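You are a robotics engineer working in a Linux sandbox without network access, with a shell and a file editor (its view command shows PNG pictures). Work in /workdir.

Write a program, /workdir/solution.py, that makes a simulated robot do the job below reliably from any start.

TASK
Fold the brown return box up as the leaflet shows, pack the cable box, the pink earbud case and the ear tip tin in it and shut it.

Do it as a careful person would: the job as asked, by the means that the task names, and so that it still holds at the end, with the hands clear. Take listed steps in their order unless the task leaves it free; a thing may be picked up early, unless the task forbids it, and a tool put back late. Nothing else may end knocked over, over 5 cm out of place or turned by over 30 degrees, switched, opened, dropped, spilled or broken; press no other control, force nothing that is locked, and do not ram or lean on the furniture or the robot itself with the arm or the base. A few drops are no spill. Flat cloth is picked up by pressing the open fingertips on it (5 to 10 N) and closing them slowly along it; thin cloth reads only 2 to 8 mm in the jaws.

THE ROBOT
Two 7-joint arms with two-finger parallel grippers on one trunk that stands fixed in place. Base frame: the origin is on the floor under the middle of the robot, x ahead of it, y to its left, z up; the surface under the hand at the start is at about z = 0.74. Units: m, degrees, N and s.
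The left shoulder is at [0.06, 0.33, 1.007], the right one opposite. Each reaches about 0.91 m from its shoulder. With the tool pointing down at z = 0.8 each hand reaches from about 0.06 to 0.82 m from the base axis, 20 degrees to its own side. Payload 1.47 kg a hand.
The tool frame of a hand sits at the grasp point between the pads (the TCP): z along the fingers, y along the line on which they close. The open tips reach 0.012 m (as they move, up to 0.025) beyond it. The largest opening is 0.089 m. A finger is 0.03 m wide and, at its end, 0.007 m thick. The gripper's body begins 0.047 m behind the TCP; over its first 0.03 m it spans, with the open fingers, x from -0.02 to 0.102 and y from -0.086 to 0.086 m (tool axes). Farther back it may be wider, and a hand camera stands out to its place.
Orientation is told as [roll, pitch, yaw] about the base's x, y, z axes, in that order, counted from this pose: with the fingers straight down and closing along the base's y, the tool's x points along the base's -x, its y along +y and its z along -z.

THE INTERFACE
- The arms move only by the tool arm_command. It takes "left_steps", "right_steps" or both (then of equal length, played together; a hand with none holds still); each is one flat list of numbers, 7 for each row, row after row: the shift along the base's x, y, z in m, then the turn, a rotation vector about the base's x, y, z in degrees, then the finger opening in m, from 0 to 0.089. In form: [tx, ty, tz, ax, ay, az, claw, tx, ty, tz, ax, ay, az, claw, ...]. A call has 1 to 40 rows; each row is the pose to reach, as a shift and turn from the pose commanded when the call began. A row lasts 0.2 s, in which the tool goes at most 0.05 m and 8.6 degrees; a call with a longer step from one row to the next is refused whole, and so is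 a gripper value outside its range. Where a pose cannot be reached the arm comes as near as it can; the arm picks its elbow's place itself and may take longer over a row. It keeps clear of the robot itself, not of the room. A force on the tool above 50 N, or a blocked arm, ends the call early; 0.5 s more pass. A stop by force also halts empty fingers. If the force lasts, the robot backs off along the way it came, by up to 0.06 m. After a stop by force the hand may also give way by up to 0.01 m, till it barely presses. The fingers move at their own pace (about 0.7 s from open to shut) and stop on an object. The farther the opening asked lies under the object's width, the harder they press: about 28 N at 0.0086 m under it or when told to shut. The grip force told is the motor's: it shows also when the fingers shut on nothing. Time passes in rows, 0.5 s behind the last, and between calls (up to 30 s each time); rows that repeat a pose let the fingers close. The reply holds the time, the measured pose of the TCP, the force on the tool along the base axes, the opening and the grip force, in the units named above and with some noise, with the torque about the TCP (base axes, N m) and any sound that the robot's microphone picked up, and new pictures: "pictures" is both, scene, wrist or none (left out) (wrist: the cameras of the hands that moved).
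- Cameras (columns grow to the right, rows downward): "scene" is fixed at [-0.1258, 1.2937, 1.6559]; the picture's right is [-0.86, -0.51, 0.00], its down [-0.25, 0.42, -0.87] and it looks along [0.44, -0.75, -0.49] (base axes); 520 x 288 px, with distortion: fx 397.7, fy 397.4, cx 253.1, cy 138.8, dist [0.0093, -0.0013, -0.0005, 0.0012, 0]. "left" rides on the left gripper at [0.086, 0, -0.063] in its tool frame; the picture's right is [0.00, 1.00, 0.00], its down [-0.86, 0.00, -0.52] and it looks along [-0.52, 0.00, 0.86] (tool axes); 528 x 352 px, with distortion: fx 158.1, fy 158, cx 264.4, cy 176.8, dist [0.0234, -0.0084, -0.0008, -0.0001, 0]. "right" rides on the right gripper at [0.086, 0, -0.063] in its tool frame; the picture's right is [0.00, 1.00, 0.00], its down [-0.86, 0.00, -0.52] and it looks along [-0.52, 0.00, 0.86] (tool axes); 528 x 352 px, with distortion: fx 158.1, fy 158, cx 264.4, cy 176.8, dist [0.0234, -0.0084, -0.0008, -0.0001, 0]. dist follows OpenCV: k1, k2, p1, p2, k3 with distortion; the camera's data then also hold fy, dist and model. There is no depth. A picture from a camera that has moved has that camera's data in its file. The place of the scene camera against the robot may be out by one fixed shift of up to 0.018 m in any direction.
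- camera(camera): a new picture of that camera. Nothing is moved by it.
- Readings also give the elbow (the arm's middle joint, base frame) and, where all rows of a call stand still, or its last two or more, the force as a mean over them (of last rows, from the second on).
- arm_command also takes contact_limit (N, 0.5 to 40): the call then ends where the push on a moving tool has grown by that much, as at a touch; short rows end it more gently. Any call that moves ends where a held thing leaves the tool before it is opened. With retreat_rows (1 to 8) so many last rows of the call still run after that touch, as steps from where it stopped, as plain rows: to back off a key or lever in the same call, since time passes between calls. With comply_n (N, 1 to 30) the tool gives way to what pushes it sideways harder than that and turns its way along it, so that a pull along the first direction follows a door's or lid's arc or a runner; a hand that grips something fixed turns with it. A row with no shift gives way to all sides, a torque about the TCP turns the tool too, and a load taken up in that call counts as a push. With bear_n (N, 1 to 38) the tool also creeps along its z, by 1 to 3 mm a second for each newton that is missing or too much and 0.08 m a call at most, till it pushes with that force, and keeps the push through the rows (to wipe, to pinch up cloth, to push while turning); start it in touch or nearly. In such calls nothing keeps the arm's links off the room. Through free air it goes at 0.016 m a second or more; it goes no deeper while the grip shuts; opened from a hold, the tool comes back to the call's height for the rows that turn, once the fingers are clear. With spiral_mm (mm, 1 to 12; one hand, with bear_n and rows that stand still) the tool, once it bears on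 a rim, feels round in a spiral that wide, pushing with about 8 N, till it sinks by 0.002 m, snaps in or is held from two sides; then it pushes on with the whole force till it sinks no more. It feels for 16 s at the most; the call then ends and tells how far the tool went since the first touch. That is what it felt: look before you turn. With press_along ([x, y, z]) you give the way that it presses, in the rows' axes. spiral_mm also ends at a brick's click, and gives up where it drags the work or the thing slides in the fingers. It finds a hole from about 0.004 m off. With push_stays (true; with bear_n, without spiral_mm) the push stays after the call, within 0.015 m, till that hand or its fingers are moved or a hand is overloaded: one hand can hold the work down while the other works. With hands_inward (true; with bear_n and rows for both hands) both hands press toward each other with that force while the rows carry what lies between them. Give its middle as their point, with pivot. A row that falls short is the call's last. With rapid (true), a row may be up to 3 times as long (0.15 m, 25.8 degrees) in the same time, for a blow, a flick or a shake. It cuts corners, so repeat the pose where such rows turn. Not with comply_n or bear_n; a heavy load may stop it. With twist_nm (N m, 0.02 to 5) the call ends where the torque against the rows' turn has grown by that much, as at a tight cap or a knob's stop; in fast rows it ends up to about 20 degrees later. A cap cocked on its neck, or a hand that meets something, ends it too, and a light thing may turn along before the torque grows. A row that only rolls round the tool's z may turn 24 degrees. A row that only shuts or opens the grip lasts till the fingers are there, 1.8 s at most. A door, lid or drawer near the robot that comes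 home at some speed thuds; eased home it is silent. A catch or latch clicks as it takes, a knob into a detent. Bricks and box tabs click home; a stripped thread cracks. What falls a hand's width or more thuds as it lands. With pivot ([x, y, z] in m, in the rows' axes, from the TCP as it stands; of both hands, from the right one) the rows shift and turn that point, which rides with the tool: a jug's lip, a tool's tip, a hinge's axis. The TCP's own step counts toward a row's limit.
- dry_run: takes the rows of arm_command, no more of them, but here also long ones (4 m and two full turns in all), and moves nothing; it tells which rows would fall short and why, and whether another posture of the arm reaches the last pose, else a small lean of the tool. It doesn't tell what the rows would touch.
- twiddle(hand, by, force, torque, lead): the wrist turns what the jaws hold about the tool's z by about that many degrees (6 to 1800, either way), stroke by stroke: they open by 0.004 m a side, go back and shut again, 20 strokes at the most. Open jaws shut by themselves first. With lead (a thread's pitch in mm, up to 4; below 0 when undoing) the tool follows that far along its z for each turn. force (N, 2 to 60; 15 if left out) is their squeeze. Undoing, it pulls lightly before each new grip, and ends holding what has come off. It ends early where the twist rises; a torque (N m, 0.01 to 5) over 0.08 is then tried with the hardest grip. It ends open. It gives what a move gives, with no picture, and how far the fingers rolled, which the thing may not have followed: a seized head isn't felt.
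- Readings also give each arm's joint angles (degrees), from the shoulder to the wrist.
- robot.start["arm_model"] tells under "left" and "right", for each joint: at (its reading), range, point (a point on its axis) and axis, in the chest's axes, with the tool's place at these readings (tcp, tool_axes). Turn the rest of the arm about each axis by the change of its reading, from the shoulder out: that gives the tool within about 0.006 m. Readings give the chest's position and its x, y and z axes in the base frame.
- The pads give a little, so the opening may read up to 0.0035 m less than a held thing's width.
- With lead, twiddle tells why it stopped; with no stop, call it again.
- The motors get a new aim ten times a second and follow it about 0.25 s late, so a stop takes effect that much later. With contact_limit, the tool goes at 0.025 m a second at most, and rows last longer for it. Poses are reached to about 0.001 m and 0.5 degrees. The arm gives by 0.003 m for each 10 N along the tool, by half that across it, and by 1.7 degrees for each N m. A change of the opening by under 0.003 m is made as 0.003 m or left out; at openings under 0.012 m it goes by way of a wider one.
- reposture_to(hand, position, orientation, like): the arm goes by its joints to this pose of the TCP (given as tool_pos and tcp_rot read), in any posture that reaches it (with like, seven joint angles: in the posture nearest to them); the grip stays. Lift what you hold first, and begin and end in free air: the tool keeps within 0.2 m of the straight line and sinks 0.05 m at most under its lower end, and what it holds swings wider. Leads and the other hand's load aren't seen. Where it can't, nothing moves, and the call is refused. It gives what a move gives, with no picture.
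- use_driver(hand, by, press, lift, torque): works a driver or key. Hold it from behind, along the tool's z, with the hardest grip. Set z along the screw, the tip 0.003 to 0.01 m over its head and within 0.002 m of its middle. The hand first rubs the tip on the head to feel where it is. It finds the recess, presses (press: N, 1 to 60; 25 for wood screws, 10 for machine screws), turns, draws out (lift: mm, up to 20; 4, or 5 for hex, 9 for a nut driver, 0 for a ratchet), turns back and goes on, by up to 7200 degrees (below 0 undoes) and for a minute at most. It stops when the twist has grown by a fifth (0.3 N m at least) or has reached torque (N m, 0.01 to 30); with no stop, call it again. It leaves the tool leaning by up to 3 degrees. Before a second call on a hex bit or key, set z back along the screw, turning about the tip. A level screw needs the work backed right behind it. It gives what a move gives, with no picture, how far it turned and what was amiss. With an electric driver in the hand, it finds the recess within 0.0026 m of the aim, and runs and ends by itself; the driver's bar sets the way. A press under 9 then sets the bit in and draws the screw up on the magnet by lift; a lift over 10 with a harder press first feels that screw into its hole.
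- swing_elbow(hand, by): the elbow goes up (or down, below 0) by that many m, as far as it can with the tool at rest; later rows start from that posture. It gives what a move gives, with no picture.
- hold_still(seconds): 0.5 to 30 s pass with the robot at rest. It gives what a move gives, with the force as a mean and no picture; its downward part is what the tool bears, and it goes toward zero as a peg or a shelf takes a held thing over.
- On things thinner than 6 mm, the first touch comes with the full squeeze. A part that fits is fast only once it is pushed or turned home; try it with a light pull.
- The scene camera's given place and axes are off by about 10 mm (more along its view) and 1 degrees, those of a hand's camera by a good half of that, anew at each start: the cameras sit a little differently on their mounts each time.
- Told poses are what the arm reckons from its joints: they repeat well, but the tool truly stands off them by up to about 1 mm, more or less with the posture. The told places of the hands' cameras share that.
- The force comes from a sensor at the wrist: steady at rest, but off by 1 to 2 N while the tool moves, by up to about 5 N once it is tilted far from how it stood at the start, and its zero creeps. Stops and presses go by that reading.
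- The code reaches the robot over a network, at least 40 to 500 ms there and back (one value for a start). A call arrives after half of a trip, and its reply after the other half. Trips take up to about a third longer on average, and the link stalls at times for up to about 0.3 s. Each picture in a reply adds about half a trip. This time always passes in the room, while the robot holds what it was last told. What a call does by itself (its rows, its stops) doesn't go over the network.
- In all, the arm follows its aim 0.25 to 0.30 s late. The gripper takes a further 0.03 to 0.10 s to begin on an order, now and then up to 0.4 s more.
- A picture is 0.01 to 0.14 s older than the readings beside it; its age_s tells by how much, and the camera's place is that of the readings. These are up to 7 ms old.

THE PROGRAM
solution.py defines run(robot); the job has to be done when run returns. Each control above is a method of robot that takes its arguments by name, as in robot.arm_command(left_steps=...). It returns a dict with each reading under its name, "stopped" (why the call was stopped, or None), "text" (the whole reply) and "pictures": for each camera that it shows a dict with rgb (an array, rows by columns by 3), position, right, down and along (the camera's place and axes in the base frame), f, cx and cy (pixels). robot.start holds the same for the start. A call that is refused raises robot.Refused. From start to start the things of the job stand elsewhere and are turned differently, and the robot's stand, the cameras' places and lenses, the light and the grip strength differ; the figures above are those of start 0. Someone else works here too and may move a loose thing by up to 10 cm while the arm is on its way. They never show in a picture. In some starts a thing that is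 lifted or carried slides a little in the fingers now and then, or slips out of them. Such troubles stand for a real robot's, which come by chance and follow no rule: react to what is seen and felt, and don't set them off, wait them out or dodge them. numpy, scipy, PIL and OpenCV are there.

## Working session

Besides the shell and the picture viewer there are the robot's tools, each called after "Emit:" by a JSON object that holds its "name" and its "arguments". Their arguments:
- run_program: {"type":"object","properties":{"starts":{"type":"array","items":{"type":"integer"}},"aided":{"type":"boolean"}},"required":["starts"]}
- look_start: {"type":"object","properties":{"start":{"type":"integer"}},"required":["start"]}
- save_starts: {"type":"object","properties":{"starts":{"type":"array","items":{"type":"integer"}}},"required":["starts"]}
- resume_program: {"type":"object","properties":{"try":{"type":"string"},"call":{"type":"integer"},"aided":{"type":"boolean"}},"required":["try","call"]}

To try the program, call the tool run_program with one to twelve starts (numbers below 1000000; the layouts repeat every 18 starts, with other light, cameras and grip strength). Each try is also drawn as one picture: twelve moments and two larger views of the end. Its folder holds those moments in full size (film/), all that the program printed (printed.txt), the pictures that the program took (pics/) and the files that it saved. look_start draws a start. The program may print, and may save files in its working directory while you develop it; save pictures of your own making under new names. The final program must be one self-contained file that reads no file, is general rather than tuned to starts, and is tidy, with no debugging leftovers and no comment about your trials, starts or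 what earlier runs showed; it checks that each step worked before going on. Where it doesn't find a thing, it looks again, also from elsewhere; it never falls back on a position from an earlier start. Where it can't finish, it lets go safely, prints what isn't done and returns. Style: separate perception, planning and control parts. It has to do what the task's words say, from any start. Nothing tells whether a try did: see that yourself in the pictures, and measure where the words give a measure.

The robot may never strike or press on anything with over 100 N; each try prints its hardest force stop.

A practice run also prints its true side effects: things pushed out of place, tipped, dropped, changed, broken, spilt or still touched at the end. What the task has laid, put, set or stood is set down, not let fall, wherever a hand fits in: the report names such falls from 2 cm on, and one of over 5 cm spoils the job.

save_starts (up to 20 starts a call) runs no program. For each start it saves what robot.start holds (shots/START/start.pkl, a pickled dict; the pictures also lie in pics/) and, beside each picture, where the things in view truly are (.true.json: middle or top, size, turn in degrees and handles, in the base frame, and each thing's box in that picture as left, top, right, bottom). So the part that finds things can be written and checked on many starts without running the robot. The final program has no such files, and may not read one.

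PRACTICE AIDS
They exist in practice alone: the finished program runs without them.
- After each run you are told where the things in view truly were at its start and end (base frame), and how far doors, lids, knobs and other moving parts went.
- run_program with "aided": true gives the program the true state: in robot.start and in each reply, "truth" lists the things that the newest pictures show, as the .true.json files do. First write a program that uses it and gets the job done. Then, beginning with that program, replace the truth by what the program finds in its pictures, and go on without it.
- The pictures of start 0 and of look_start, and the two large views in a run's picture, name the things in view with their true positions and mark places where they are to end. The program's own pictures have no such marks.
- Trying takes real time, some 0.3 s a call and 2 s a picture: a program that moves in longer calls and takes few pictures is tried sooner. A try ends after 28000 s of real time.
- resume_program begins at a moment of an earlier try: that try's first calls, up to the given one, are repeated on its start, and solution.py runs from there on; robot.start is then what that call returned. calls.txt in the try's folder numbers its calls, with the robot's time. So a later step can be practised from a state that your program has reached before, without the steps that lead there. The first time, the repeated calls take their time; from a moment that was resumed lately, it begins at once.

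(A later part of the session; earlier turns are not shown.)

```bash
cd /workdir; cat dev/sim.py; cat dev/t2.py; cat dev/kin.py; cat dev/vis.py; cat dev/outline_fit.py
```

```text
"""My own practice model of box + two free-floating compliant grippers, from measurements."""
import numpy as np, mujoco, cv2, copy
from scipy.spatial import ConvexHull
from scipy.spatial.transform import Rotation as Rot
R0=np.diag([-1.,1,-1]); T=3.0
def mir(p): return [(u,-v) for u,v in p]
def sym(p): return p+mir(p)
EAR=[(58.3,94.7),(116.6,94.7),(116.6,129.7),(96.8,139.7),(58.3,139.7)]; FEAR=[(-u,v) for u,v in EAR]
WING=[(119.3,86.9),(120.9,94.8),(127,103.8),(135.9,112),(148.7,120.5),(166,129.3),(203.3,129.4),(219.8,86.9)]
SIDE=[(-58.3,91.5),(58.3,91.5),(58.3,141.7),(-58.3,141.7)]
PARTS=[ # name,parent,pivot,axis,length,polys
('left side',None,(0,91.5),(1,0,0),117,[SIDE]),('right side',None,(0,-91.5),(-1,0,0),117,[mir(SIDE)]),
('left front ear','left side',(-58.3,117),(0,1,0),45,[FEAR]),('right front ear','right side',(-58.3,-117),(0,1,0),45,[mir(FEAR)]),
('left back ear','left side',(58.3,117),(0,-1,0),45,[EAR]),('right back ear','right side',(58.3,-117),(0,-1,0),45,[mir(EAR)]),
('front wall',None,(-61.5,0),(0,1,0),183,[sym([(-61.5,93),(-111.5,93)])]),
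('wall top','front wall',(-111.5,0),(0,1,0),178,[sym([(-111.5,89),(-118.4,88.7)])]),
('inner wall','wall top',(-118.4,0),(0,1,0),178,[sym([(-118.4,88.7),(-164.8,86)])]),
('back wall',None,(61.6,0),(0,-1,0),183,[sym([(61.6,91.5),(111.6,91.5)])]),
('lid','back wall',(111.6,0),(0,-1,0),174,[sym([(111.6,86.9),(224.6,86.9)])]),
('left lid wing','lid',(168.5,86.9),(1,0,0),100,[WING]),('right lid wing','lid',(168.5,-86.9),(-1,0,0),100,[mir(WING)]),
('lid flap','lid',(224.6,0),(0,-1,0),165,[sym([(224.6,82.5),(267.8,71.3)])])]
def f(v): return ' '.join(f'{x:.6g}' for x in np.ravel(v))
class Refused(Exception): pass
class Sim:
    Refused=Refused
    def __init__(s,box=(0.467,-0.02,0),mu=0.5,muf=1.0,setf=0.52,hands=None,dt=0.002):
        meshes=[]; s.setf=setf
        def geom(pts,attr):
            meshes.append(np.array(pts,float)/1000); return f'<geom type="mesh" mesh="m{len(meshes)-1}" {attr}/>'
        card=f'density="160" friction="{mu} .005 .0001" rgba=".72 .58 .4 1"'
        def prism(poly,o): return [(u-o[0],v-o[1],z) for u,v in poly for z in (-T/2,T/2)]
        def body(name,o):
            x=''
            for n,par,pv,ax,L,polys in PARTS:
                if par!=name: continue
                x+=f'<body name="{n}" pos="{f([(pv[0]-o[0])/1000,(pv[1]-o[1])/1000,0])}"><joint name="{n}" axis="{f(ax)}" range="-100 176" damping="{L*4e-5}" armature="{L*2e-7}" solreflimit="0.005 1" frictionloss="0.02" solreffriction="0.004 1" solimpfriction=".999 .9999 .001"/>'
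                x+=''.join(geom(prism(p,pv),card) for p in polys)+body(n,pv)+'</body>'
            return x
        bx=f'<body name="box" pos="{box[0]} {box[1]} 0.7415" euler="0 0 {box[2]}"><freejoint/>'+geom(prism(sym([(-61.5,91.5),(61.6,91.5)]),(0,0)),card)+body(None,(0,0))+'</body>'
        hx='';eq='';act='';mo=''
        hands=hands or {'left':(0.45,0.17,1.0),'right':(0.45,-0.2,1.0)}
        for k,h in enumerate(('left','right')):
            col=f'contype="{2<<k}" conaffinity="{1+(4>>k)}" mass="0.01"'
            wh=col+(' rgba=".75 .8 1 1"' if k==0 else ' rgba="1 .8 .8 1"')+f' friction="{mu} .005 .0001"'; bl=col+f' rgba=".25 .25 .27 1" friction="{muf} .005 .0001"'
            def boxp(x,y,z): return [(a,b,c) for a in x for b in y for c in z]
            circ=lambda r,z:[(r*np.cos(a),r*np.sin(a),z) for a in np.arange(12)*np.pi/6]
            g=geom(boxp((-18,26),(-50,50),(-45,))+boxp((-25,28),(-49,49),(-90,))+circ(39,-150)+boxp((-20,20),(-45,45),(-140,)),wh)
            g+=geom(circ(38,-150)+circ(42,-290),wh)+geom(boxp((-56,-30),(-17,17),(-115,-80)),bl)
            Rc=Rot.from_euler('y',-31,degrees=True).as_matrix()
            g+=geom([np.array([86,0,-63])+Rc@p for p in np.array(boxp((-12.5,12.5),(-12.5,12.5),(-21,1)))],bl)+geom(boxp((25,),(-5,5),(-135,-122))+boxp((92,),(-5,5),(-88,-76)),bl)
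            for sg,n in ((1,'a'),(-1,'b')):
                pr=lambda P,w:[(x,sg*y,z) for y,z in P for x in (-w,w)]
                g+=f'<body pos="0 {sg*.035} -.0909"><joint name="{h}{n}" axis="{sg} 0 0" range="0 49.5" armature="0.002" damping="0.05"/>'
                g+=geom(pr([(-3,-5),(48,14),(51,21),(42,25),(-3,6)],6),bl)+geom(pr([(51,21),(41,20),(29,42),(40,47)],6),bl)
                g+=f'<body pos="0 {sg*.035465} .042039"><joint name="{h}{n}f" axis="{-sg} 0 0" armature="0.002"/>'
                g+=geom(pr([(-26,61),(-19.7,61),(-13.5,48),(-13.5,22),(-26,22)],15),bl+f' name="{h}{n}pad"')+geom(pr([(-26,22),(-13.5,22),(6,3),(2,-6),(-21,11)],12),bl)+'</body></body>'
                eq+=f'<joint joint1="{h}{n}f" joint2="{h}{n}" solref="0.004 1" solimp=".99 .999 .001"/>'
            eq+=f'<joint joint1="{h}b" joint2="{h}a" solref="0.004 1" solimp=".99 .999 .001"/>'
            hx+=f'<body name="{h}" pos="{f(hands[h])}" quat="0 0 1 0" gravcomp="1"><joint type="free" name="{h}"/><inertial pos="0 0 -.12" mass="2" diaginertia=".02 .02 .02"/><site name="{h}" pos="0 0 -.12"/>{g}</body>'.replace('<body pos','<body gravcomp="1" pos')
            mo+=f'<body name="{h}m" mocap="true" pos="{f(hands[h])}" quat="0 0 1 0"><site name="{h}m" pos="0 0 -.12"/></body>'
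            for i,(kp,kv) in enumerate(((6666,200),(6666,200),(3333,150),(33.7,1.4),(33.7,1.4),(33.7,1.4))):
                act+=f'<position site="{h}" refsite="{h}m" gear="{f(np.eye(6)[i])}" kp="{kp}" kv="{kv}"/>'
            act+=f'<position name="{h}" joint="{h}a" kp="36" kv="0.5" forcerange="-3 3"/>'
        xml=f'''<mujoco><compiler angle="degree" autolimits="true" boundmass="1e-4" boundinertia="1e-8"/><option timestep="{dt}" integrator="implicitfast" cone="elliptic" impratio="10"/>
        <default><geom solref="0.005 1" solimp=".98 .995 .001"/></default>
        <asset>{''.join(f'<mesh name="m{i}" vertex="{f(m)}"/>' for i,m in enumerate(meshes))}</asset>
        <worldbody><geom name="table" type="plane" size="2 2 .1" pos="0 0 .74" friction="{mu} .005 .0001" conaffinity="7"/>{bx}{hx}{mo}</worldbody>
        <equality>{eq}<joint name="l0" joint1="inner wall" polycoef="1.5708 0 0 0 0" active="false"/><joint name="l1" joint1="wall top" polycoef="1.5708 0 0 0 0" active="false"/><joint name="l2" joint1="front wall" polycoef="1.5708 0 0 0 0" active="false"/></equality><actuator>{act}</actuator></mujoco>'''
        s.m=m=mujoco.MjModel.from_xml_string(xml); s.d=mujoco.MjData(m)
        s.j=np.array([m.joint(p[0]).id for p in PARTS]); s.qa=m.jnt_qposadr[s.j]; s.L=np.array([p[4] for p in PARTS])/117
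        s.S=dict(peak=np.zeros(14),rest=np.zeros(14),cmd={h:(np.array(hands[h],float),R0.copy()) for h in hands},aim={h:(np.array(hands[h],float),R0.copy()) for h in hands},w={h:0.089 for h in hands},wa={h:0.089 for h in hands},stay={})
        s.faces=[]
        for gi in range(m.ngeom):
            if m.geom_type[gi]!=mujoco.mjtGeom.mjGEOM_MESH: continue
            a=m.mesh_vertadr[m.geom_dataid[gi]]; V=m.mesh_vert[a:a+m.mesh_vertnum[m.geom_dataid[gi]]].astype(float); H=ConvexHull(V)
            F={}
            for sx,e in zip(H.simplices,H.equations): F.setdefault(tuple(np.round(e[:3],2)+0.0),[e[:3],set()])[1].update(sx)
            s.faces+=[(gi,n,V[list(ix)]) for n,ix in F.values()]
        s.frames=[]; s.log=[]; s.peakF=0; s.hits=set()
        s.crease(); mujoco.mj_forward(m,s.d); s.start=s.reply(True)
    def save(s): return (copy.copy(s.d),copy.deepcopy(s.S))
    def load(s,st): s.d=copy.copy(st[0]); s.S=copy.deepcopy(st[1]); s.crease(); s.start=s.reply(True)
    def crease(s):
        q=np.degrees(s.d.qpos[s.qa]); S=s.S; S['peak']=pk=np.maximum(S['peak'],abs(q))
        k=np.interp(pk,[0,14,25,50,76],[.55,.55,.45,.19,.14]); fr=np.interp(pk,[0,14,35,76,102,130,152,180],[0,0,10,32,45,62,79,79])/np.maximum(pk,1)
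        r=S['rest']; r[:]=np.where((q>14)&(fr*q>r),fr*q,np.where((q<-14)&(fr*q<r),fr*q,r))
        s.m.jnt_stiffness[s.j]=k*s.L; s.m.dof_frictionloss[s.m.jnt_dofadr[s.j]]=0.023*s.L; s.m.qpos_spring[s.qa]=np.radians(r)
        if q[6]>84 and q[6]+q[7]+q[8]>264 and not s.d.eq_active[-1]: s.d.eq_active[-3:]=1; s.click=True
    def pose(s,h): b=s.d.body(h); return b.xpos.copy(),b.xmat.reshape(3,3).copy()
    def opening(s,h): q=s.d.joint(h+'a').qpos[0]; return 2*(0.035+0.055*np.sin(np.radians(40.15)-q)-0.026)
    def force(s,h): i=0 if h=='left' else 7; return -(s.S['aim'][h][1]@s.d.actuator_force[i:i+3])
    def contact(s,h):
        F=np.zeros(3); c6=np.zeros(6); root=s.m.body(h).id
        for i,c in enumerate(s.d.contact):
            r=s.m.body_rootid[s.m.geom_bodyid[c.geom]]
            if root in r:
                mujoco.mj_contactForce(s.m,s.d,i,c6); F+=(1 if r[1]==root else -1)*(c.frame.reshape(3,3).T@c6[:3])
                me=c.geom[1] if r[1]==root else c.geom[0]; ot=c.geom[0] if r[1]==root else c.geom[1]
                if c6[0]>0.3 and 'pad' not in s.m.geom(me).name: s.hits.add(f"{h[0]}:g{me-s.m.body(h).geomadr[0]}~{s.m.body(s.m.geom_bodyid[ot]).name or 'finger'}")
        return F
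    def tick(s):
        S=s.S
        for k,h in enumerate(('left','right')):
            p,R=S['aim'][h]; pc,Rc=S['cmd'][h]; a=0.12
            S['aim'][h]=p,R=p+(pc-p)*a,Rot.from_rotvec(Rot.from_matrix(Rc@R.T).as_rotvec()*a).as_matrix()@R
            s.d.mocap_pos[k]=p; s.d.mocap_quat[k]=Rot.from_matrix(R).as_quat(scalar_first=True)
            S['wa'][h]+=np.clip(S['w'][h]-S['wa'][h],-0.0025,0.0025); w=S['wa'][h]-(0.003 if S['wa'][h]<=0.0005 else 0)
            s.d.ctrl[7*k+6]=np.radians(40.15)-np.arcsin((w/2+0.026-0.035)/0.055)
        s.crease(); mujoco.mj_step(s.m,s.d,int(round(0.02/s.m.opt.timestep)))
    def arm_command(s,left_steps=None,right_steps=None,pictures=None,contact_limit=None,bear_n=None,push_stays=False,press_along=None,**kw):
        rows={h:np.reshape(r,(-1,7)) for h,r in (('left',left_steps),('right',right_steps)) if r is not None}
        S=s.S; base=dict(S['cmd']); stop=None; F0={h:s.contact(h) for h in rows}; off={h:np.zeros(3) for h in rows}; s.click=False
        for h in ('left','right'):
            if h in rows: S['stay'].pop(h,None)
            elif h not in S['stay'] and np.linalg.norm(s.contact(h))>4: p,R=s.pose(h); S['cmd'][h]=(0.3*S['cmd'][h][0]+0.7*p,R)
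        prev={h:np.r_[np.zeros(6),S['w'][h]] for h in rows}
        for i in range(len(next(iter(rows.values())))):
            n=10
            if contact_limit: n=max(10,int(max(np.linalg.norm(rows[h][i,:3]-prev[h][:3]) for h in rows)/0.025/0.02))
            for t in range(1,n+1):
                for h in rows:
                    x=prev[h]+(rows[h][i]-prev[h])*t/n; R=Rot.from_rotvec(x[3:6],degrees=True).as_matrix()@base[h][1]
                    if bear_n:
                        dr=np.array(press_along,float) if press_along is not None else R[:,2]; dr=dr/np.linalg.norm(dr)
                        off[h]+=dr*np.clip((bear_n+s.contact(h)@dr)*0.001,-0.016,0.016)*0.02
                    S['cmd'][h]=(base[h][0]+x[:3]+off[h],R); S['w'][h]=rows[h][i,6]
                s.tick()
                if t%5==0 or contact_limit:
                    for h in ('left','right'):
                        F=s.contact(h); s.peakF=max(s.peakF,np.linalg.norm(F))
                        if np.linalg.norm(F)>50: stop='force passed its limit'
                        if h in rows and contact_limit and np.linalg.norm(F-F0[h])>contact_limit: stop='changed by as much as was asked'
                if stop: break
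            s.log.append({h:S['cmd'][h] for h in S['cmd']})
            if stop:
                for h in rows: S['cmd'][h]=s.pose(h)
                break
            prev={h:rows[h][i] for h in rows}
        for t in range(25): s.tick()
        if push_stays:
            for h in rows: S['stay'][h]=bear_n
        return s.reply(pictures,stop)
    def hold_still(s,seconds):
        for t in range(int(min(seconds,2)/0.02)): s.tick()
        return s.reply(None)
    def camera(s,camera): return s.reply(True)
    def reposture_to(s,hand,position,orientation,like=None):
        p0,Ra=s.S['cmd'][hand]; R=Rot.from_euler('xyz',orientation,degrees=True).as_matrix()@R0; rv=Rot.from_matrix(R@Ra.T).as_rotvec()
        for t in np.arange(1,101)/100: s.S['cmd'][hand]=(p0+(np.array(position)-p0)*t,Rot.from_rotvec(rv*t).as_matrix()@Ra); s.tick()
        return s.hold_still(0.6)
    def reply(s,pics,stop=None):
        r={'stopped':stop,'text':'click' if getattr(s,'click',False) else '','time_s':s.d.time,'pictures':{'x':None} if pics else {}}; s.click=False
        for h in ('left','right'):
            p,R=s.pose(h); F=s.contact(h).tolist()
            r.update({h+'_tool_pos':p.tolist(),h+'_tcp_rot':Rot.from_matrix(R@R0).as_euler('xyz',degrees=True).tolist(),h+'_force':F,h+'_mean force':F,h+'_opening':max(0,s.opening(h)),h+'_joint angles':[0]*7})
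        b=s.d.body('box'); Rb=b.xmat.reshape(3,3)
        r['truth']=[{'name':'brown return box','centre':b.xpos.tolist(),'yaw':np.degrees(np.arctan2(Rb[1,0],Rb[0,0]))-90,'tilt':round(np.degrees(np.arccos(min(1,Rb[2,2]))))}]+[{'name':'brown return box '+p[0],'now':np.degrees(s.d.qpos[a]),'pivot':s.d.body(p[0]).xpos.tolist()} for p,a in zip(PARTS,s.qa)]
        return r
    def draw(s,az,el,c,W=330,H=280,sc=1000):
        a,e=np.radians([az,el]); fw=-np.array([np.cos(e)*np.cos(a),np.cos(e)*np.sin(a),np.sin(e)]); rt=np.array([-np.sin(a),np.cos(a),0]); M=np.array([rt,np.cross(fw,rt),fw])
        im=np.full((H,W,3),235,np.uint8); zb=np.full((H,W),9.); X,Y=np.meshgrid((np.arange(W)-W/2)/sc,(np.arange(H)-H/2)/sc); ids=np.zeros((H,W),np.int32)
        for fi,(gi,n,V) in enumerate(s.faces):
            R=M@s.d.geom_xmat[gi].reshape(3,3); nn=R@n
            if nn[2]>-0.02: continue
            Q=V@R.T+M@(s.d.geom_xpos[gi]-c); px=Q[:,:2]*sc+[W/2,H/2]
            x0,y0=np.maximum(np.floor(px.min(0)),0).astype(int); x1,y1=np.minimum(np.ceil(px.max(0))+1,[W,H]).astype(int)
            if x1<=x0 or y1<=y0: continue
            mk=np.zeros((y1-y0,x1-x0),np.uint8); cv2.fillConvexPoly(mk,cv2.convexHull(((px-[x0,y0])*16).astype(np.int32)),1,shift=4)
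            sl=np.s_[y0:y1,x0:x1]; z=np.clip((nn@Q[0]-nn[0]*X[sl]-nn[1]*Y[sl])/nn[2],Q[:,2].min(),Q[:,2].max()); ok=(mk>0)&(z<zb[sl])
            zb[sl][ok]=z[ok]; ids[sl][ok]=gi+1; im[sl][ok]=np.clip(s.m.geom_rgba[gi,2::-1]*255*(0.65+0.4*abs(nn@[0.4,-0.6,-0.7])),0,255)
        ed=(ids!=np.roll(ids,1,0))|(ids!=np.roll(ids,1,1)); im[ed]=im[ed]//2
        return im
    def snap(s,tag,views):
        ims=[s.draw(*v) for v in views]; im=np.vstack(ims); cv2.putText(im,tag,(3,13),0,0.45,(0,0,255),1); s.frames.append(im)
    def film(s,path,cols=5):
        F=s.frames+[np.full_like(s.frames[0],255)]*(-len(s.frames)%cols); cv2.imwrite(path,np.vstack([np.hstack(F[i:i+cols]) for i in range(0,len(F),cols)])); s.frames=[]
import sys,time,pickle,os; sys.path.insert(0,'/workdir/dev')
import steps; from steps import *; from sim import Sim
# usage: t2.py from_state to_state views cols 'code'
S=Sim(**eval(os.environ.get('KW','{}'))); a,b,v,cols,code=sys.argv[1:]
if a!='-': st,cmd,w=pickle.load(open(f'/workdir/dev/st_{a}.pkl','rb')); S.load(st)
g=Rig(S); g.frame(*g.true_frame()); g.views=eval(v)
if a!='-': g.cmd=cmd; g.w=w
exec(code); print(round(S.d.time),S.hits,round(S.peakF)); 
if S.frames: S.film('/workdir/v/f.png',int(cols))
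pickle.dump((S.save(),g.cmd,g.w),open(f'/workdir/dev/st_{b}.pkl','wb'))
import numpy as np, pickle
from scipy.spatial.transform import Rotation as Rot
def skew(a): return np.array([[0,-a[2],a[1]],[a[2],0,-a[0]],[-a[1],a[0],0]])
def logR(R):
    v=np.array([R[2,1]-R[1,2],R[0,2]-R[2,0],R[1,0]-R[0,1]])/2; s=np.linalg.norm(v); c=(np.trace(R)-1)/2
    if s<1e-6: return v if c>0 else Rot.from_matrix(R).as_rotvec()
    return v/s*np.arctan2(s,c)
class Arm:
    def __init__(s,m,chest=(0,0,1.007)):
        s.q0=np.radians(m['at']); s.lim=np.radians(m['range']); s.pt=np.array(m['point'])+chest
        s.ax=np.array(m['axis']); s.ax/=np.linalg.norm(s.ax,axis=1)[:,None]
        s.tcp=np.array(m['tcp'])+chest; s.Rt=Rot.from_matrix(np.array(m['tool_axes']).T).as_matrix()
        s.K=[skew(a) for a in s.ax]; s.K2=[k@k for k in s.K]
    def fk(s,q):
        R=np.eye(3); t=np.zeros(3); P=np.empty((7,3)); A=np.empty((7,3)); d=q-s.q0
        for i in range(7):
            P[i]=R@s.pt[i]+t; A[i]=R@s.ax[i]
            R=R@(np.eye(3)+np.sin(d[i])*s.K[i]+(1-np.cos(d[i]))*s.K2[i]); t=P[i]-R@s.pt[i]
        return R@s.tcp+t,R@s.Rt,P,A
    def ik(s,p,R,q,pull=None,it=60,gain=0.15):
        q=q.copy()
        for k in range(it):
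            pp,RR,P,A=s.fk(q); e=np.r_[p-pp,0.3*logR(R@RR.T)]
            J=np.vstack([np.cross(A,pp-P).T,0.3*A.T]); Ji=J.T@np.linalg.inv(J@J.T+1e-5*np.eye(6))
            dq=Ji@e
            if pull is not None and k<it-6: dq+=(np.eye(7)-Ji@J)@(gain*pull(q,P,A))
            elif np.linalg.norm(e)<1e-5: break
            q=np.clip(q+dq*min(1,0.35/max(np.abs(dq).max(),1e-9)),s.lim[:,0],s.lim[:,1])
        pp,RR,P,A=s.fk(q)
        return q,np.linalg.norm(np.r_[p-pp,0.3*logR(R@RR.T)])
    def margin(s,q): return np.degrees(np.minimum(q-s.lim[:,0],s.lim[:,1]-q).min())
def arms(start=0):
    d=pickle.load(open(f'/workdir/shots/{start}/start.pkl','rb'))
    return {h:Arm(d['arm_model'][h]) for h in ('left','right')}
if __name__=='__main__':
    A=arms()
    for s in range(0,18):
        d=pickle.load(open(f'/workdir/shots/{s}/start.pkl','rb'))
        print(s,[(np.round((A[h].fk(np.radians(d[h+'_joint angles']))[0]-d[h+'_tool_pos'])*1000).tolist(),np.round(d[h+'_joint angles']).astype(int).tolist()) for h in A])
    print(np.round(A['left'].fk(np.zeros(7))[2],3),np.round(A['left'].fk(np.zeros(7))[3],2),np.round(A['right'].fk(np.zeros(7))[3],2),A['left'].fk(np.zeros(7))[1].round(2))
import numpy as np, cv2
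def proj(pic,P):
    Rm=np.array([pic['right'],pic['down'],pic['along']]); q=(P-np.array(pic['position']))@Rm.T
    x=q[...,0]/q[...,2]; y=q[...,1]/q[...,2]; k1,k2,p1,p2,k3=pic['dist']; r2=x*x+y*y
    f=1+k1*r2+k2*r2*r2+k3*r2**3
    xd=x*f+2*p1*x*y+p2*(r2+2*x*x); yd=y*f+p1*(r2+2*y*y)+2*p2*x*y
    return np.stack([pic['f']*xd+pic['cx'],pic['fy']*yd+pic['cy']],-1)
def plane(pic,o,a,b,ra,rb,sc,grid=20,gain=1.0):
    A,B=np.meshgrid(np.arange(ra[0],ra[1],1/sc),np.arange(rb[0],rb[1],1/sc))
    P=np.array(o)+(A[...,None]*a+B[...,None]*b)/1000
    m=proj(pic,P).astype(np.float32)
    im=cv2.remap(pic['rgb'],m[...,0],m[...,1],cv2.INTER_CUBIC)[...,::-1].copy()
    im=(255*(im/255.)**gain).astype(np.uint8)
    if grid:
      ov=im.copy()
      for x in range(int(np.ceil(ra[0]/grid))*grid,ra[1],grid):
        c=int((x-ra[0])*sc); cv2.line(ov,(c,0),(c,9999),(0,255,0),1); cv2.putText(im,str(x),(c+1,10),0,0.33,(0,0,255),1)
      for y in range(int(np.ceil(rb[0]/grid))*grid,rb[1],grid):
        c=int((y-rb[0])*sc); cv2.line(ov,(0,c),(9999,c),(0,255,0),1); cv2.putText(im,str(y),(0,c-1),0,0.33,(0,0,255),1)
      im=cv2.addWeighted(im,0.75,ov,0.25,0)
    return im
import sys; sys.path.insert(0,'/workdir/dev')
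from lib import *; from vis import *; import pickle
from scipy.optimize import least_squares
from scipy.ndimage import map_coordinates, gaussian_filter1d
x,y,a=json.load(open('/workdir/dev/poses.json'))['6']; B=rot('z',np.degrees(a)); O=np.array([x,y,0.74])
pics=[pickle.load(open(f'/workdir/runs/013_start6/blank{i}.pkl','rb'))[0] for i in range(5)]+[pickle.load(open('/workdir/shots/6/start.pkl','rb'))['pictures']['right']]
half=np.array([(-165,0),(-165,35),(-167.5,37),(-167.5,66),(-165,68),(-165,85),(-118,89),(-111.5,89),(-111.5,94),(-116.7,94),(-116.7,128),(-98,139),(-58.3,139),(-58.3,141.7),(58.3,141.7),(58.3,139),(95,139),(114,128),(114,94),(111.6,92),(111.6,87),(116,87),(118,96),(124,104),(133,112),(146,120),(162,128),(201,128),(217,87),(224.6,87),(224.6,83),(265.8,72),(265.8,0)],float)
def cam(pic,c):
    Rm=np.array([pic['right'],pic['down'],pic['along']]); q=dict(pic)
    q['position']=np.array(pic['position'])+Rm.T@c[:3]/1000
    q['right'],q['down'],q['along']=Rot.from_rotvec(c[3:],degrees=True).as_matrix()@Rm
    return q
def samples(h):
    S=[]
    for sg in (1,-1):
        for i in range(len(h)-1):
            L=np.linalg.norm(half[i+1]-half[i])
            if L<8: continue
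            for t in np.arange(2.5,L-2,2.5)/L: S.append((sg,i,t))
    return np.array(S)
S=samples(half); I=S[:,1].astype(int)
def pts(h,pic):
    p=h[I]+(h[I+1]-h[I])*S[:,2:3]; d=h[I+1]-h[I]; n=np.c_[-d[:,1],d[:,0]]/np.linalg.norm(d,axis=1)[:,None]
    m=np.c_[np.ones(len(S)),S[:,0]]; p=p*m; n=n*m
    P=O+np.c_[p,np.full(len(p),3.)]@B.T/1000; N=np.c_[n,0*n[:,0]]@B.T
    vis=((pic['position']-P)*N).sum(1)>0
    P[vis,2]-=0.0025
    T=np.cross(N,[0,0,1]); uv=proj(pic,P); t=proj(pic,P+T*1e-3)-uv; nn=np.c_[t[:,1],-t[:,0]]; nn/=np.linalg.norm(nn,axis=1)[:,None]
    nn*=np.sign(((proj(pic,P+N*1e-3)-uv)*nn).sum(1))[:,None]
    dep=(P-pic['position'])@pic['along']; r=np.linalg.norm(P-pic['position'],axis=1)
    return uv,nn,dep/r>0.45
def measure(pic,uv,nn,ok,rng):
    im=pic['rgb'].astype(float); ch=im[...,0]-0.5*im[...,2]
    ts=np.arange(-rng-2,rng+2.01,0.25); q=uv[:,None]+ts[None,:,None]*nn[:,None]
    pr=map_coordinates(ch,[q[...,1],q[...,0]],order=1,cval=np.nan); g=-gaussian_filter1d(pr,3,axis=1,order=1)
    lum=map_coordinates(im.mean(2),[q[...,1],q[...,0]],order=1,cval=0)
    ok=ok&np.isfinite(g).all(1)&(lum[:,-6:].mean(1)>0.3*lum[:,:6].mean(1)); g=np.nan_to_num(g); g[:,:8]=0; g[:,-8:]=0; k=g.argmax(1)
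    ok&=g.max(1)>2.5
    return uv+ts[k][:,None]*nn,ok
c=np.zeros(6); h=half.copy()
for it,rng in enumerate((14,10,6,4,3,3,2,2)):
    M=[]
    for p in pics:
        q=cam(p,c); uv,nn,ok=pts(h,q); m,ok=measure(q,uv,nn,ok,rng); M.append((m,nn,ok))
    free=it>=3
    def res(z):
        hh=z[6:].reshape(-1,2) if free else h
        r=[((pts(hh,cam(p,z[:6]))[0]-m)*nn).sum(1)[ok] for p,(m,nn,ok) in zip(pics,M)]
        pri=[(hh-half).ravel()*0.1,(hh[[0,-1],1])*10,np.array([hh[10,0]+116.7,hh[-1,0]-265.8,hh[17,0]-114.1])*5] if free else []
        return np.concatenate(r+pri+[z[:3]/10,z[3:6]])
    z=least_squares(res,np.r_[c,h.ravel()] if free else c,loss='cauchy',f_scale=max(0.4,rng/5)); c=z.x[:6]
    if free: h=z.x[6:].reshape(-1,2)
    print(it,c.round(2),np.median(abs(z.fun)).round(2),len(z.fun))
print(h.round(1).tolist())
ims=[]
for i,ru,rv in ((1,(-175,-25),(-150,10)),(3,(100,275),(-150,10))):
    ims.append(plane(cam(pics[i],c),[x,y,0.743],B[:,0],B[:,1],ru,rv,4.8,grid=10,gain=0.7))
cv2.imwrite('/workdir/v/grip.png',np.hstack(ims))
```

View /workdir/start0/pics/000_scene.png

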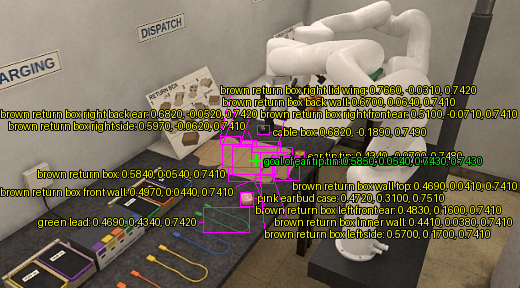

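```bash
cd /workdir; ls v | head -80; ls runs/015_start12; cat shots/0/pics/*scene*.true.json | head -c 5000
```

```text
f.png
f0.png
grip.png
leaf.png
m_left0.png
m_left1.png
m_right0.png
m_right1.png
m_scene0.png
m_scene1.png
ortho13.png
ortho15.png
ortho17.png
s0_left.png
s0_right.png
s0_scene.png
calls.txt
film
film.png
pics
printed.txt
solution.py
{"time_s": 0.0, "things": [{"name": "brown return box", "centre": [0.584, 0.054, 0.741], "size": [0.183, 0.123, 0.003], "yaw": -83.0, "tilt": 0, "foot_top_z": [0.74, 0.743], "box": [232, 146, 277, 174]}, {"name": "cable box", "centre": [0.682, -0.189, 0.749], "size": [0.056, 0.04, 0.018], "yaw": -42.0, "tilt": 0, "foot_top_z": [0.74, 0.758], "box": [257, 125, 269, 134]}, {"name": "brown return box inside", "top": [0.585, 0.054, 0.743], "size": [0.156, 0.086], "yaw": -83.0}, {"name": "pink earbud case", "centre": [0.472, 0.31, 0.751], "size": [0.058, 0.044, 0.023], "yaw": 129.0, "tilt": 0, "foot_top_z": [0.74, 0.763], "box": [240, 192, 253, 206]}, {"name": "ear tip tin", "centre": [0.434, -0.07, 0.748], "size": [0.039, 0.039, 0.017], "yaw": -87.0, "tilt": 0, "foot_top_z": [0.74, 0.757], "box": [295, 151, 304, 158]}, {"name": "brown return box right front ear", "centre": [0.51, -0.071, 0.741], "handles": [[0.487, -0.07, 0.741]], "moves": "turns", "axis": [-0.11, 0.99, 0.0], "pivot": [0.539, -0.069, 0.741], "now": 0.0, "shut_open": [90.0, 0.0], "box": [277, 147, 292, 155]}, {"name": "brown return box right side", "centre": [0.597, -0.062, 0.741], "moves": "turns", "axis": [-0.99, -0.11, 0.0], "pivot": [0.594, -0.037, 0.741], "now": 0.0, "shut_open": [90.0, 0.0], "box": [252, 141, 280, 152]}, {"name": "brown return box left front ear", "centre": [0.483, 0.16, 0.741], "handles": [[0.462, 0.148, 0.741]], "moves": "turns", "axis":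 [-0.11, 0.99, 0.0], "pivot": [0.512, 0.164, 0.741], "now": -0.0, "shut_open": [90.0, 0.0], "box": [255, 175, 273, 183]}, {"name": "brown return box wall top", "centre": [0.469, 0.041, 0.741], "moves": "turns", "axis": [-0.11, 0.99, 0.0], "pivot": [0.473, 0.042, 0.741], "now": -0.0, "shut_open": [90.0, 0.0], "box": [272, 156, 288, 177]}, {"name": "brown return box front wall", "centre": [0.497, 0.044, 0.741], "moves": "turns", "axis": [-0.11, 0.99, 0.0], "pivot": [0.522, 0.047, 0.741], "now": -0.0, "shut_open": [90.0, 0.0], "box": [260, 152, 287, 177]}, {"name": "brown return box inner wall", "centre": [0.441, 0.038, 0.741], "handles": [[0.425, 0.036, 0.741]], "moves": "turns", "axis": [-0.11, 0.99, 0.0], "pivot": [0.466, 0.041, 0.741], "now": -0.0, "shut_open": [90.0, 0.0], "box": [274, 156, 299, 180]}, {"name": "brown return box right back ear", "centre": [0.682, -0.052, 0.742], "handles": [[0.703, -0.045, 0.742]], "moves": "turns", "axis": [0.11, -0.99, 0.0], "pivot": [0.655, -0.056, 0.741], "now": 0.0, "shut_open": [90.0, 0.0], "box": [241, 140, 256, 146]}, {"name": "brown return box left side", "centre": [0.57, 0.17, 0.741], "moves": "turns", "axis": [0.99, 0.11, 0.0], "pivot": [0.573, 0.145, 0.741], "now": 0.0, "shut_open": [90.0, 0.0], "box": [228, 167, 260, 181]}, {"name": "green lead", "centre": [0.469, 0.434, 0.742], "corners": [[0.399, 0.454, 0.742], [0.399, 0.419, 0.742], [0.558, 0.408, 0.744], [0.558, 0.46, 0.744]], "top_z": 0.744, "box": [203, 207, 249, 232]}, {"name": "brown return box back wall", "centre": [0.67, 0.064, 0.741], "moves": "turns", "axis": [0.11, -0.99, 0.0], "pivot": [0.645, 0.061, 0.741], "now": -0.0, "shut_open": [90.0, 0.0], "box": [222, 144, 251, 167]}, {"name": "brown return box right lid wing", "centre": [0.766, -0.031, 0.742], "handles":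 [[0.779, -0.045, 0.742]], "moves": "turns", "axis": [-0.99, -0.11, 0.0], "pivot": [0.761, -0.013, 0.742], "now": 0.0, "shut_open": [90.0, 0.0], "box": [220, 136, 240, 144]}]}
```

View /workdir/runs/015_start12/film.png

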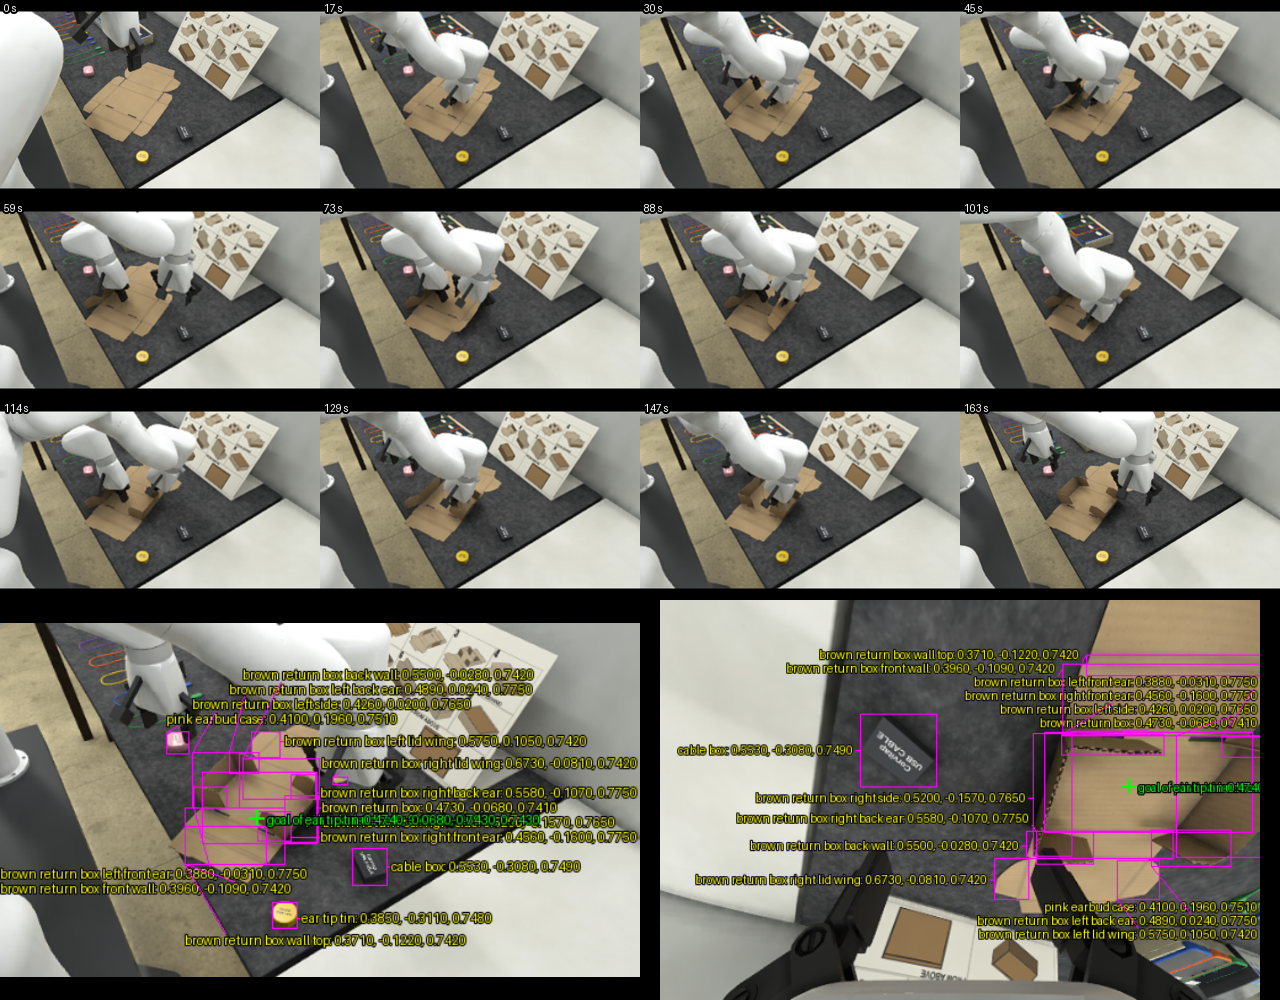

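```bash
cd /workdir; cat dev/lay.py; cat dev/reach.py; cat runs/015_start12/printed.txt | cut -c1-200 | head -80
```

```text
import json,glob,pickle,numpy as np,cv2,sys
sys.path.insert(0,'/workdir/dev')
from vis import *
poses=json.load(open('dev/poses.json'))
ims=[]
for s in range(18):
    T={}
    for f in glob.glob(f'shots/{s}/pics/*.true.json'):
        t=json.load(open(f)); t=t['things'] if isinstance(t,dict) else t
        T.update({x['name']:x for x in t})
    x,y,a=poses[str(s)]; c,sn=np.cos(a),np.sin(a)
    loc=lambda p:(int(1000*(c*(p[0]-x)+sn*(p[1]-y))),int(1000*(-sn*(p[0]-x)+c*(p[1]-y))))
    print(s,round(x,2),round(y,2),round(np.degrees(a)),{n:loc(t.get('centre',t.get('top'))) for n,t in T.items() if not n.startswith('brown')})
    d=pickle.load(open(f'shots/{s}/start.pkl','rb'))
    acc=None
    for cam in ('scene','left','right'):
        p=d['pictures'][cam]
        im=plane(p,[0,0,0.74],np.array([0,-1.,0]),np.array([-1.,0,0]),(-500,600),(-1000,-50),0.29,grid=0,gain=0.7)
        A,B=np.meshgrid(np.arange(-500,600,1/.29),np.arange(-1000,-50,1/.29)); P=np.stack([-B/1000,-A/1000,0*A+.74],-1)-p['position']
        w=(P@np.array(p['along']))/np.linalg.norm(P,axis=2); ok=(w>0.55)&(im.sum(2)>0)
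        sc=np.where(ok,1/np.linalg.norm(P,axis=2),0)
        if acc is None: acc=im*ok[...,None]; best=sc
        else: m=sc>best; acc[m]=im[m]; best=np.maximum(best,sc)
    acc=np.ascontiguousarray(acc.astype(np.uint8))
    for xx in range(200,1000,200): cv2.line(acc,(0,int((1000-xx)*.29)),(8,int((1000-xx)*.29)),(0,255,0),1)
    cv2.line(acc,(145,268),(145,276),(0,255,0),1)
    cv2.putText(acc,str(s),(12,14),0,0.5,(0,0,255),2); ims.append(acc)
cv2.imwrite('v/f.png',np.vstack([np.hstack(ims[i:i+6]) for i in range(0,18,6)]))
import sys; sys.path.insert(0,'/workdir/dev')
from steps import *
def sols(h,q,box,n=16):
    arm=ARMS[h]; B=rot('z',box[2]); p=np.array([box[0],box[1],.74])+B@q.p/1000; R=B@q.R
    rng=np.random.default_rng(0); out=[]
    mid=arm.lim.mean(1); half=(arm.lim[:,1]-arm.lim[:,0])/2
    def pull(q,P,A): return -((q-mid)/half)**7*3-0.25*np.array([q[0]-.3,0,q[2],0,q[4]*.3,0,0])
    for j7 in (-150,-60,60,150):
        j=np.radians([15,5,0,110,0,65,j7]); j,e=arm.ik(p,R,j,pull,it=80)
        if e<1e-3 and not any(abs(j-o).max()<0.3 for o in out): out.append(j)
    return sorted(out,key=lambda j:-arm.margin(j))
def show(name,h,q,xs=(.39,.45,.52),y=0,yaw=0):
    s=f'{name:10s}{h[0]}'
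    for x in xs:
        o=sols(h,q,(x,y,yaw)); s+=' | '+(f'{ARMS[h].margin(o[0]):3.0f} '+' '.join(f'{a:4.0f}' for a in np.degrees(o[0])) if o else 'none'.ljust(38))
    print(s)
if __name__=='__main__':
    print(np.degrees(ARMS['left'].lim).round().tolist()); print(ARMS['left'].fk(np.zeros(7))[2].round(3).tolist())
    for yaw in (0,180):
        show('hold','left',tip([0,25,0],ori(yaw,0,20)))
        show('side38','left',fing([0,150,7],(0,1),38,89,1,yaw))
        show('earF','left',fing([-105,150,10],(0,1),25,0,-1,yaw))
        show('earB','left',fing([80,55,24],(0,1),8,70,-1,yaw))
    show('holdF','left',tip([22,0,0],ori(90,20,0)))
    show('catchF','right',fing([-170,0,0],(-1,0),2.5,89,1,-90))
    for l in (20,30,40): show(f'under{l}','right',fing([-170,0,7],(-1,0),l,0,1,-90))
    show('over','right',I(25,40,20,40)); show('pinch','right',tip([-58,0,16],ori(-90)))
    for l in (20,45): show(f'back{l}','left',tip([100,0,70],ori(90,l,0))); show(f'back{l}','left',tip([100,0,70],ori(0,l,0))); show(f'back{l}','left',tip([100,0,70],ori(180,l,0)))
    for l in (45,60): show(f'front{l}','right',tip([-65,0,60],ori(-90,-l,0))); show(f'front{l}','right',tip([-65,0,60],ori(-180,-l,0)))
[ 0.4692 -0.068   0.74  ] [ 0.88311476 -0.46915702  0.        ]
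#2 repost left [31.4, -14.0, 4.0, 132.4, 1.2, 61.6, -117.5]
#5 repost right [78.3, 25.1, -77.6, 107.7, 26.3, 68.9, 143.5]
#9 hold: R err[-0.2, -1.3, -3.3] F[-9.0, -0.5, 22.0] w0.0 
#12 in z0=0.1: L err[1.1, 4.6, -0.2] F[0.6, 8.6, 3.8] w89.1 
#13 arc: L err[1.1, 5.8, -1.2] F[0.5, 10.5, 3.6] w89.1 LS=35 | box [1, 0, 1] yaw 0 tilt 0
#14 off: L err[0.2, -0.5, 0.0] F[0.1, -0.2, 0.0] w35.7 LS=14 | box [1, 0, 1] yaw 0 tilt 0
#15 under: L err[0.4, 1.4, -1.0] F[0.8, 4.0, -0.9] w36.4 LS=52 | box [1, 0, 1] yaw 0 tilt 0
#16 130: L err[0.2, 0.6, 0.5] F[0.2, 2.6, 0.3] w31.6 LS=129 | box [1, 0, 1] yaw 0 tilt 0
#17 140: L err[0.2, 1.8, 0.7] F[-0.4, 5.9, 2.4] w27.2 LS=137 LF=-4 LB=-4 | box [1, 0, 1] yaw 0 tilt 0
#18 150: L err[0.3, 2.6, 2.5] F[-1.3, 8.6, 7.2] w23.1 LS=143 LF=-18 LB=-18 | box [1, 0, 1] yaw 0 tilt 0
#19 160: L err[0.4, 2.9, 5.0] F[-1.3, 11.6, 10.7] w23.5 LS=149 LF=-34 LB=-34 | box [1, 0, 1] yaw 0 tilt 0
#20 168: L err[0.6, 1.6, 4.3] F[-1.8, 9.1, 9.3] w23.1 LS=159 LF=-70 LB=-70 | box [1, 0, 1] yaw 0 tilt 0
#21 rel: L err[0.2, 0.6, -0.4] F[0.1, -0.0, 0.0] w36.7 LS=87 LF=-33 LB=-33 | box [1, 0, 1] yaw 0 tilt 0
#26 hold: L err[0.3, -0.7, -2.9] F[-2.3, 9.8, 22.2] w0.0 
#29 in z0=0.1: R err[0.4, -5.7, 0.5] F[3.0, -8.6, 0.0] w88.7 
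#30 arc: R err[0.3, -5.4, 1.8] F[0.5, -8.2, 1.2] w89.1 LS=87 RS=38 LF=-33 LB=-33 | box [2, -1, 1] yaw 0 tilt 0
#31 off: R err[0.1, 0.0, -0.3] F[0.1, -1.2, -1.9] w36.0 LS=87 RS=16 LF=-33 LB=-33 | box [2, -1, 1] yaw 0 tilt 0
#32 under: R err[-0.1, -2.9, -0.1] F[-0.6, -5.4, -2.9] w36.7 LS=87 RS=53 LF=-33 LB=-33 | box [1, -2, 1] yaw 0 tilt 0
#33 130: R err[0.6, -1.3, 1.3] F[-1.7, -2.8, 1.0] w31.6 LS=87 RS=130 LF=-33 LB=-33 | box [1, -2, 1] yaw 0 tilt 0
#34 140: R err[0.3, -2.9, 1.7] F[-2.3, -4.9, 2.6] w27.5 LS=87 RS=136 LF=-33 RF=-4 LB=-33 RB=-4 | box [1, -2, 1] yaw 0 tilt 0
#35 150: R err[0.7, -4.2, 3.7] F[-2.9, -6.1, 7.0] w22.8 LS=87 RS=142 LF=-33 RF=-16 LB=-33 RB=-16 | box [1, -2, 1] yaw 0 tilt 0
#36 160: R err[0.9, -5.5, 5.9] F[-4.9, -7.3, 11.6] w22.8 LS=87 RS=147 LF=-33 RF=-28 LB=-33 RB=-28 | box [1, -2, 1] yaw 0 tilt 0
#37 168: R err[0.9, -6.7, 6.4] F[-3.9, -8.1, 12.0] w23.1 LS=87 RS=153 LF=-33 RF=-48 LB=-33 RB=-48 | box [1, -2, 1] yaw 0 tilt 0
#38 rel: R err[0.2, 0.2, -0.2] F[0.2, -1.0, -1.3] w36.4 LS=87 RS=86 LF=-33 RF=-27 LB=-33 RB=-27 | box [1, -2, 1] yaw 0 tilt 0
#40 ear80: R err[0.4, 0.2, -0.3] F[-0.9, -0.4, -1.0] w0.0 LS=87 RS=83 LF=-33 RF=78 LB=-33 RB=-27 | box [2, -2, 1] yaw 0 tilt 0
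#41 ear130: R err[0.3, -0.5, -0.6] F[-0.6, 0.2, -0.3] w47.9 LS=87 RS=80 LF=-33 RF=144 LB=-33 RB=-27 | box [2, -2, 1] yaw 0 tilt 0
#42 pinch: R err[0.4, -0.1, 0.2] F[0.2, 0.4, 0.0] w11.2 LS=87 RS=85 LF=-33 RF=170 LB=-33 RB=-27 | box [2, -2, 1] yaw 0 tilt 0
#43 rel: R err[0.6, 0.0, -0.0] F[0.0, -0.1, -0.4] w58.5 LS=87 RS=80 LF=-33 RF=91 LB=-33 RB=-27 | box [2, -2, 1] yaw 0 tilt 0
#45 ear80: R err[-0.1, 0.1, -0.6] F[0.7, -1.0, -1.6] w0.0 LS=87 RS=82 LF=-33 RF=91 LB=-33 RB=82 | box [2, -2, 1] yaw 0 tilt 0
#46 ear130: R err[0.6, 0.0, -0.8] F[-0.1, 0.4, -0.4] w47.6 LS=87 RS=78 LF=-33 RF=91 LB=-33 RB=144 | box [2, -2, 1] yaw 0 tilt 0
#47 pinch: R err[0.4, -0.4, -0.4] F[-0.2, -0.4, -0.4] w10.9 LS=87 RS=85 LF=-33 RF=91 LB=-33 RB=171 | box [2, -2, 1] yaw 0 tilt 0
#48 rel: R err[0.5, -0.3, -0.1] F[-0.1, -0.4, -0.1] w61.2 LS=87 RS=70 LF=-33 RF=91 LB=-33 RB=91 | box [2, -2, 1] yaw 0 tilt 0
#53 hold: R err[0.9, -0.6, -2.9] F[-9.7, 0.4, 20.5] w0.0 
#55 ear80: L err[-0.1, 0.6, 0.9] F[-0.7, -0.1, -0.5] w0.0 LS=83 RS=70 LF=75 RF=91 LB=-33 RB=91 | box [2, -2, 1] yaw 0 tilt 0
#56 ear130: L err[-0.2, -0.2, 1.2] F[-0.1, -0.6, 0.0] w47.9 LS=81 RS=70 LF=146 RF=91 LB=-33 RB=91 | box [2, -2, 1] yaw 0 tilt 0
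#57 pinch: L err[-0.3, -0.1, 0.7] F[0.5, -1.6, 0.4] w11.2 LS=81 RS=70 LF=172 RF=91 LB=-33 RB=91 | box [2, -2, 1] yaw 0 tilt 0
#58 rel: L err[0.4, 0.2, 0.9] F[-0.1, -0.3, -0.3] w58.5 LS=81 RS=70 LF=91 RF=91 LB=-33 RB=91 | box [2, -2, 1] yaw 0 tilt 0
#60 ear80: L err[-0.3, -0.1, 0.4] F[0.7, -0.5, 0.0] w0.0 LS=82 RS=70 LF=91 RF=91 LB=83 RB=91 | box [3, -2, 1] yaw 0 tilt 0
#61 ear130: L err[-0.1, -0.2, 0.7] F[0.0, -0.8, 0.0] w47.6 LS=79 RS=70 LF=91 RF=91 LB=149 RB=91 | box [3, -2, 1] yaw 0 tilt 0
#62 pinch: L err[-0.3, -0.7, -0.5] F[-0.3, -2.0, -0.3] w11.9 LS=81 RS=70 LF=91 RF=91 LB=172 RB=91 | box [3, -2, 1] yaw 0 tilt 0
#63 rel: L err[-0.0, 0.8, 0.8] F[0.0, -0.1, -0.3] w61.2 LS=70 RS=70 LF=91 RF=91 LB=92 RB=91 | box [3, -2, 1] yaw 0 tilt 0
#67 ears: LS=70 RS=70 LF=91 RF=91 LB=92 RB=91 | box [3, -2, 1] yaw 0 tilt 0
```

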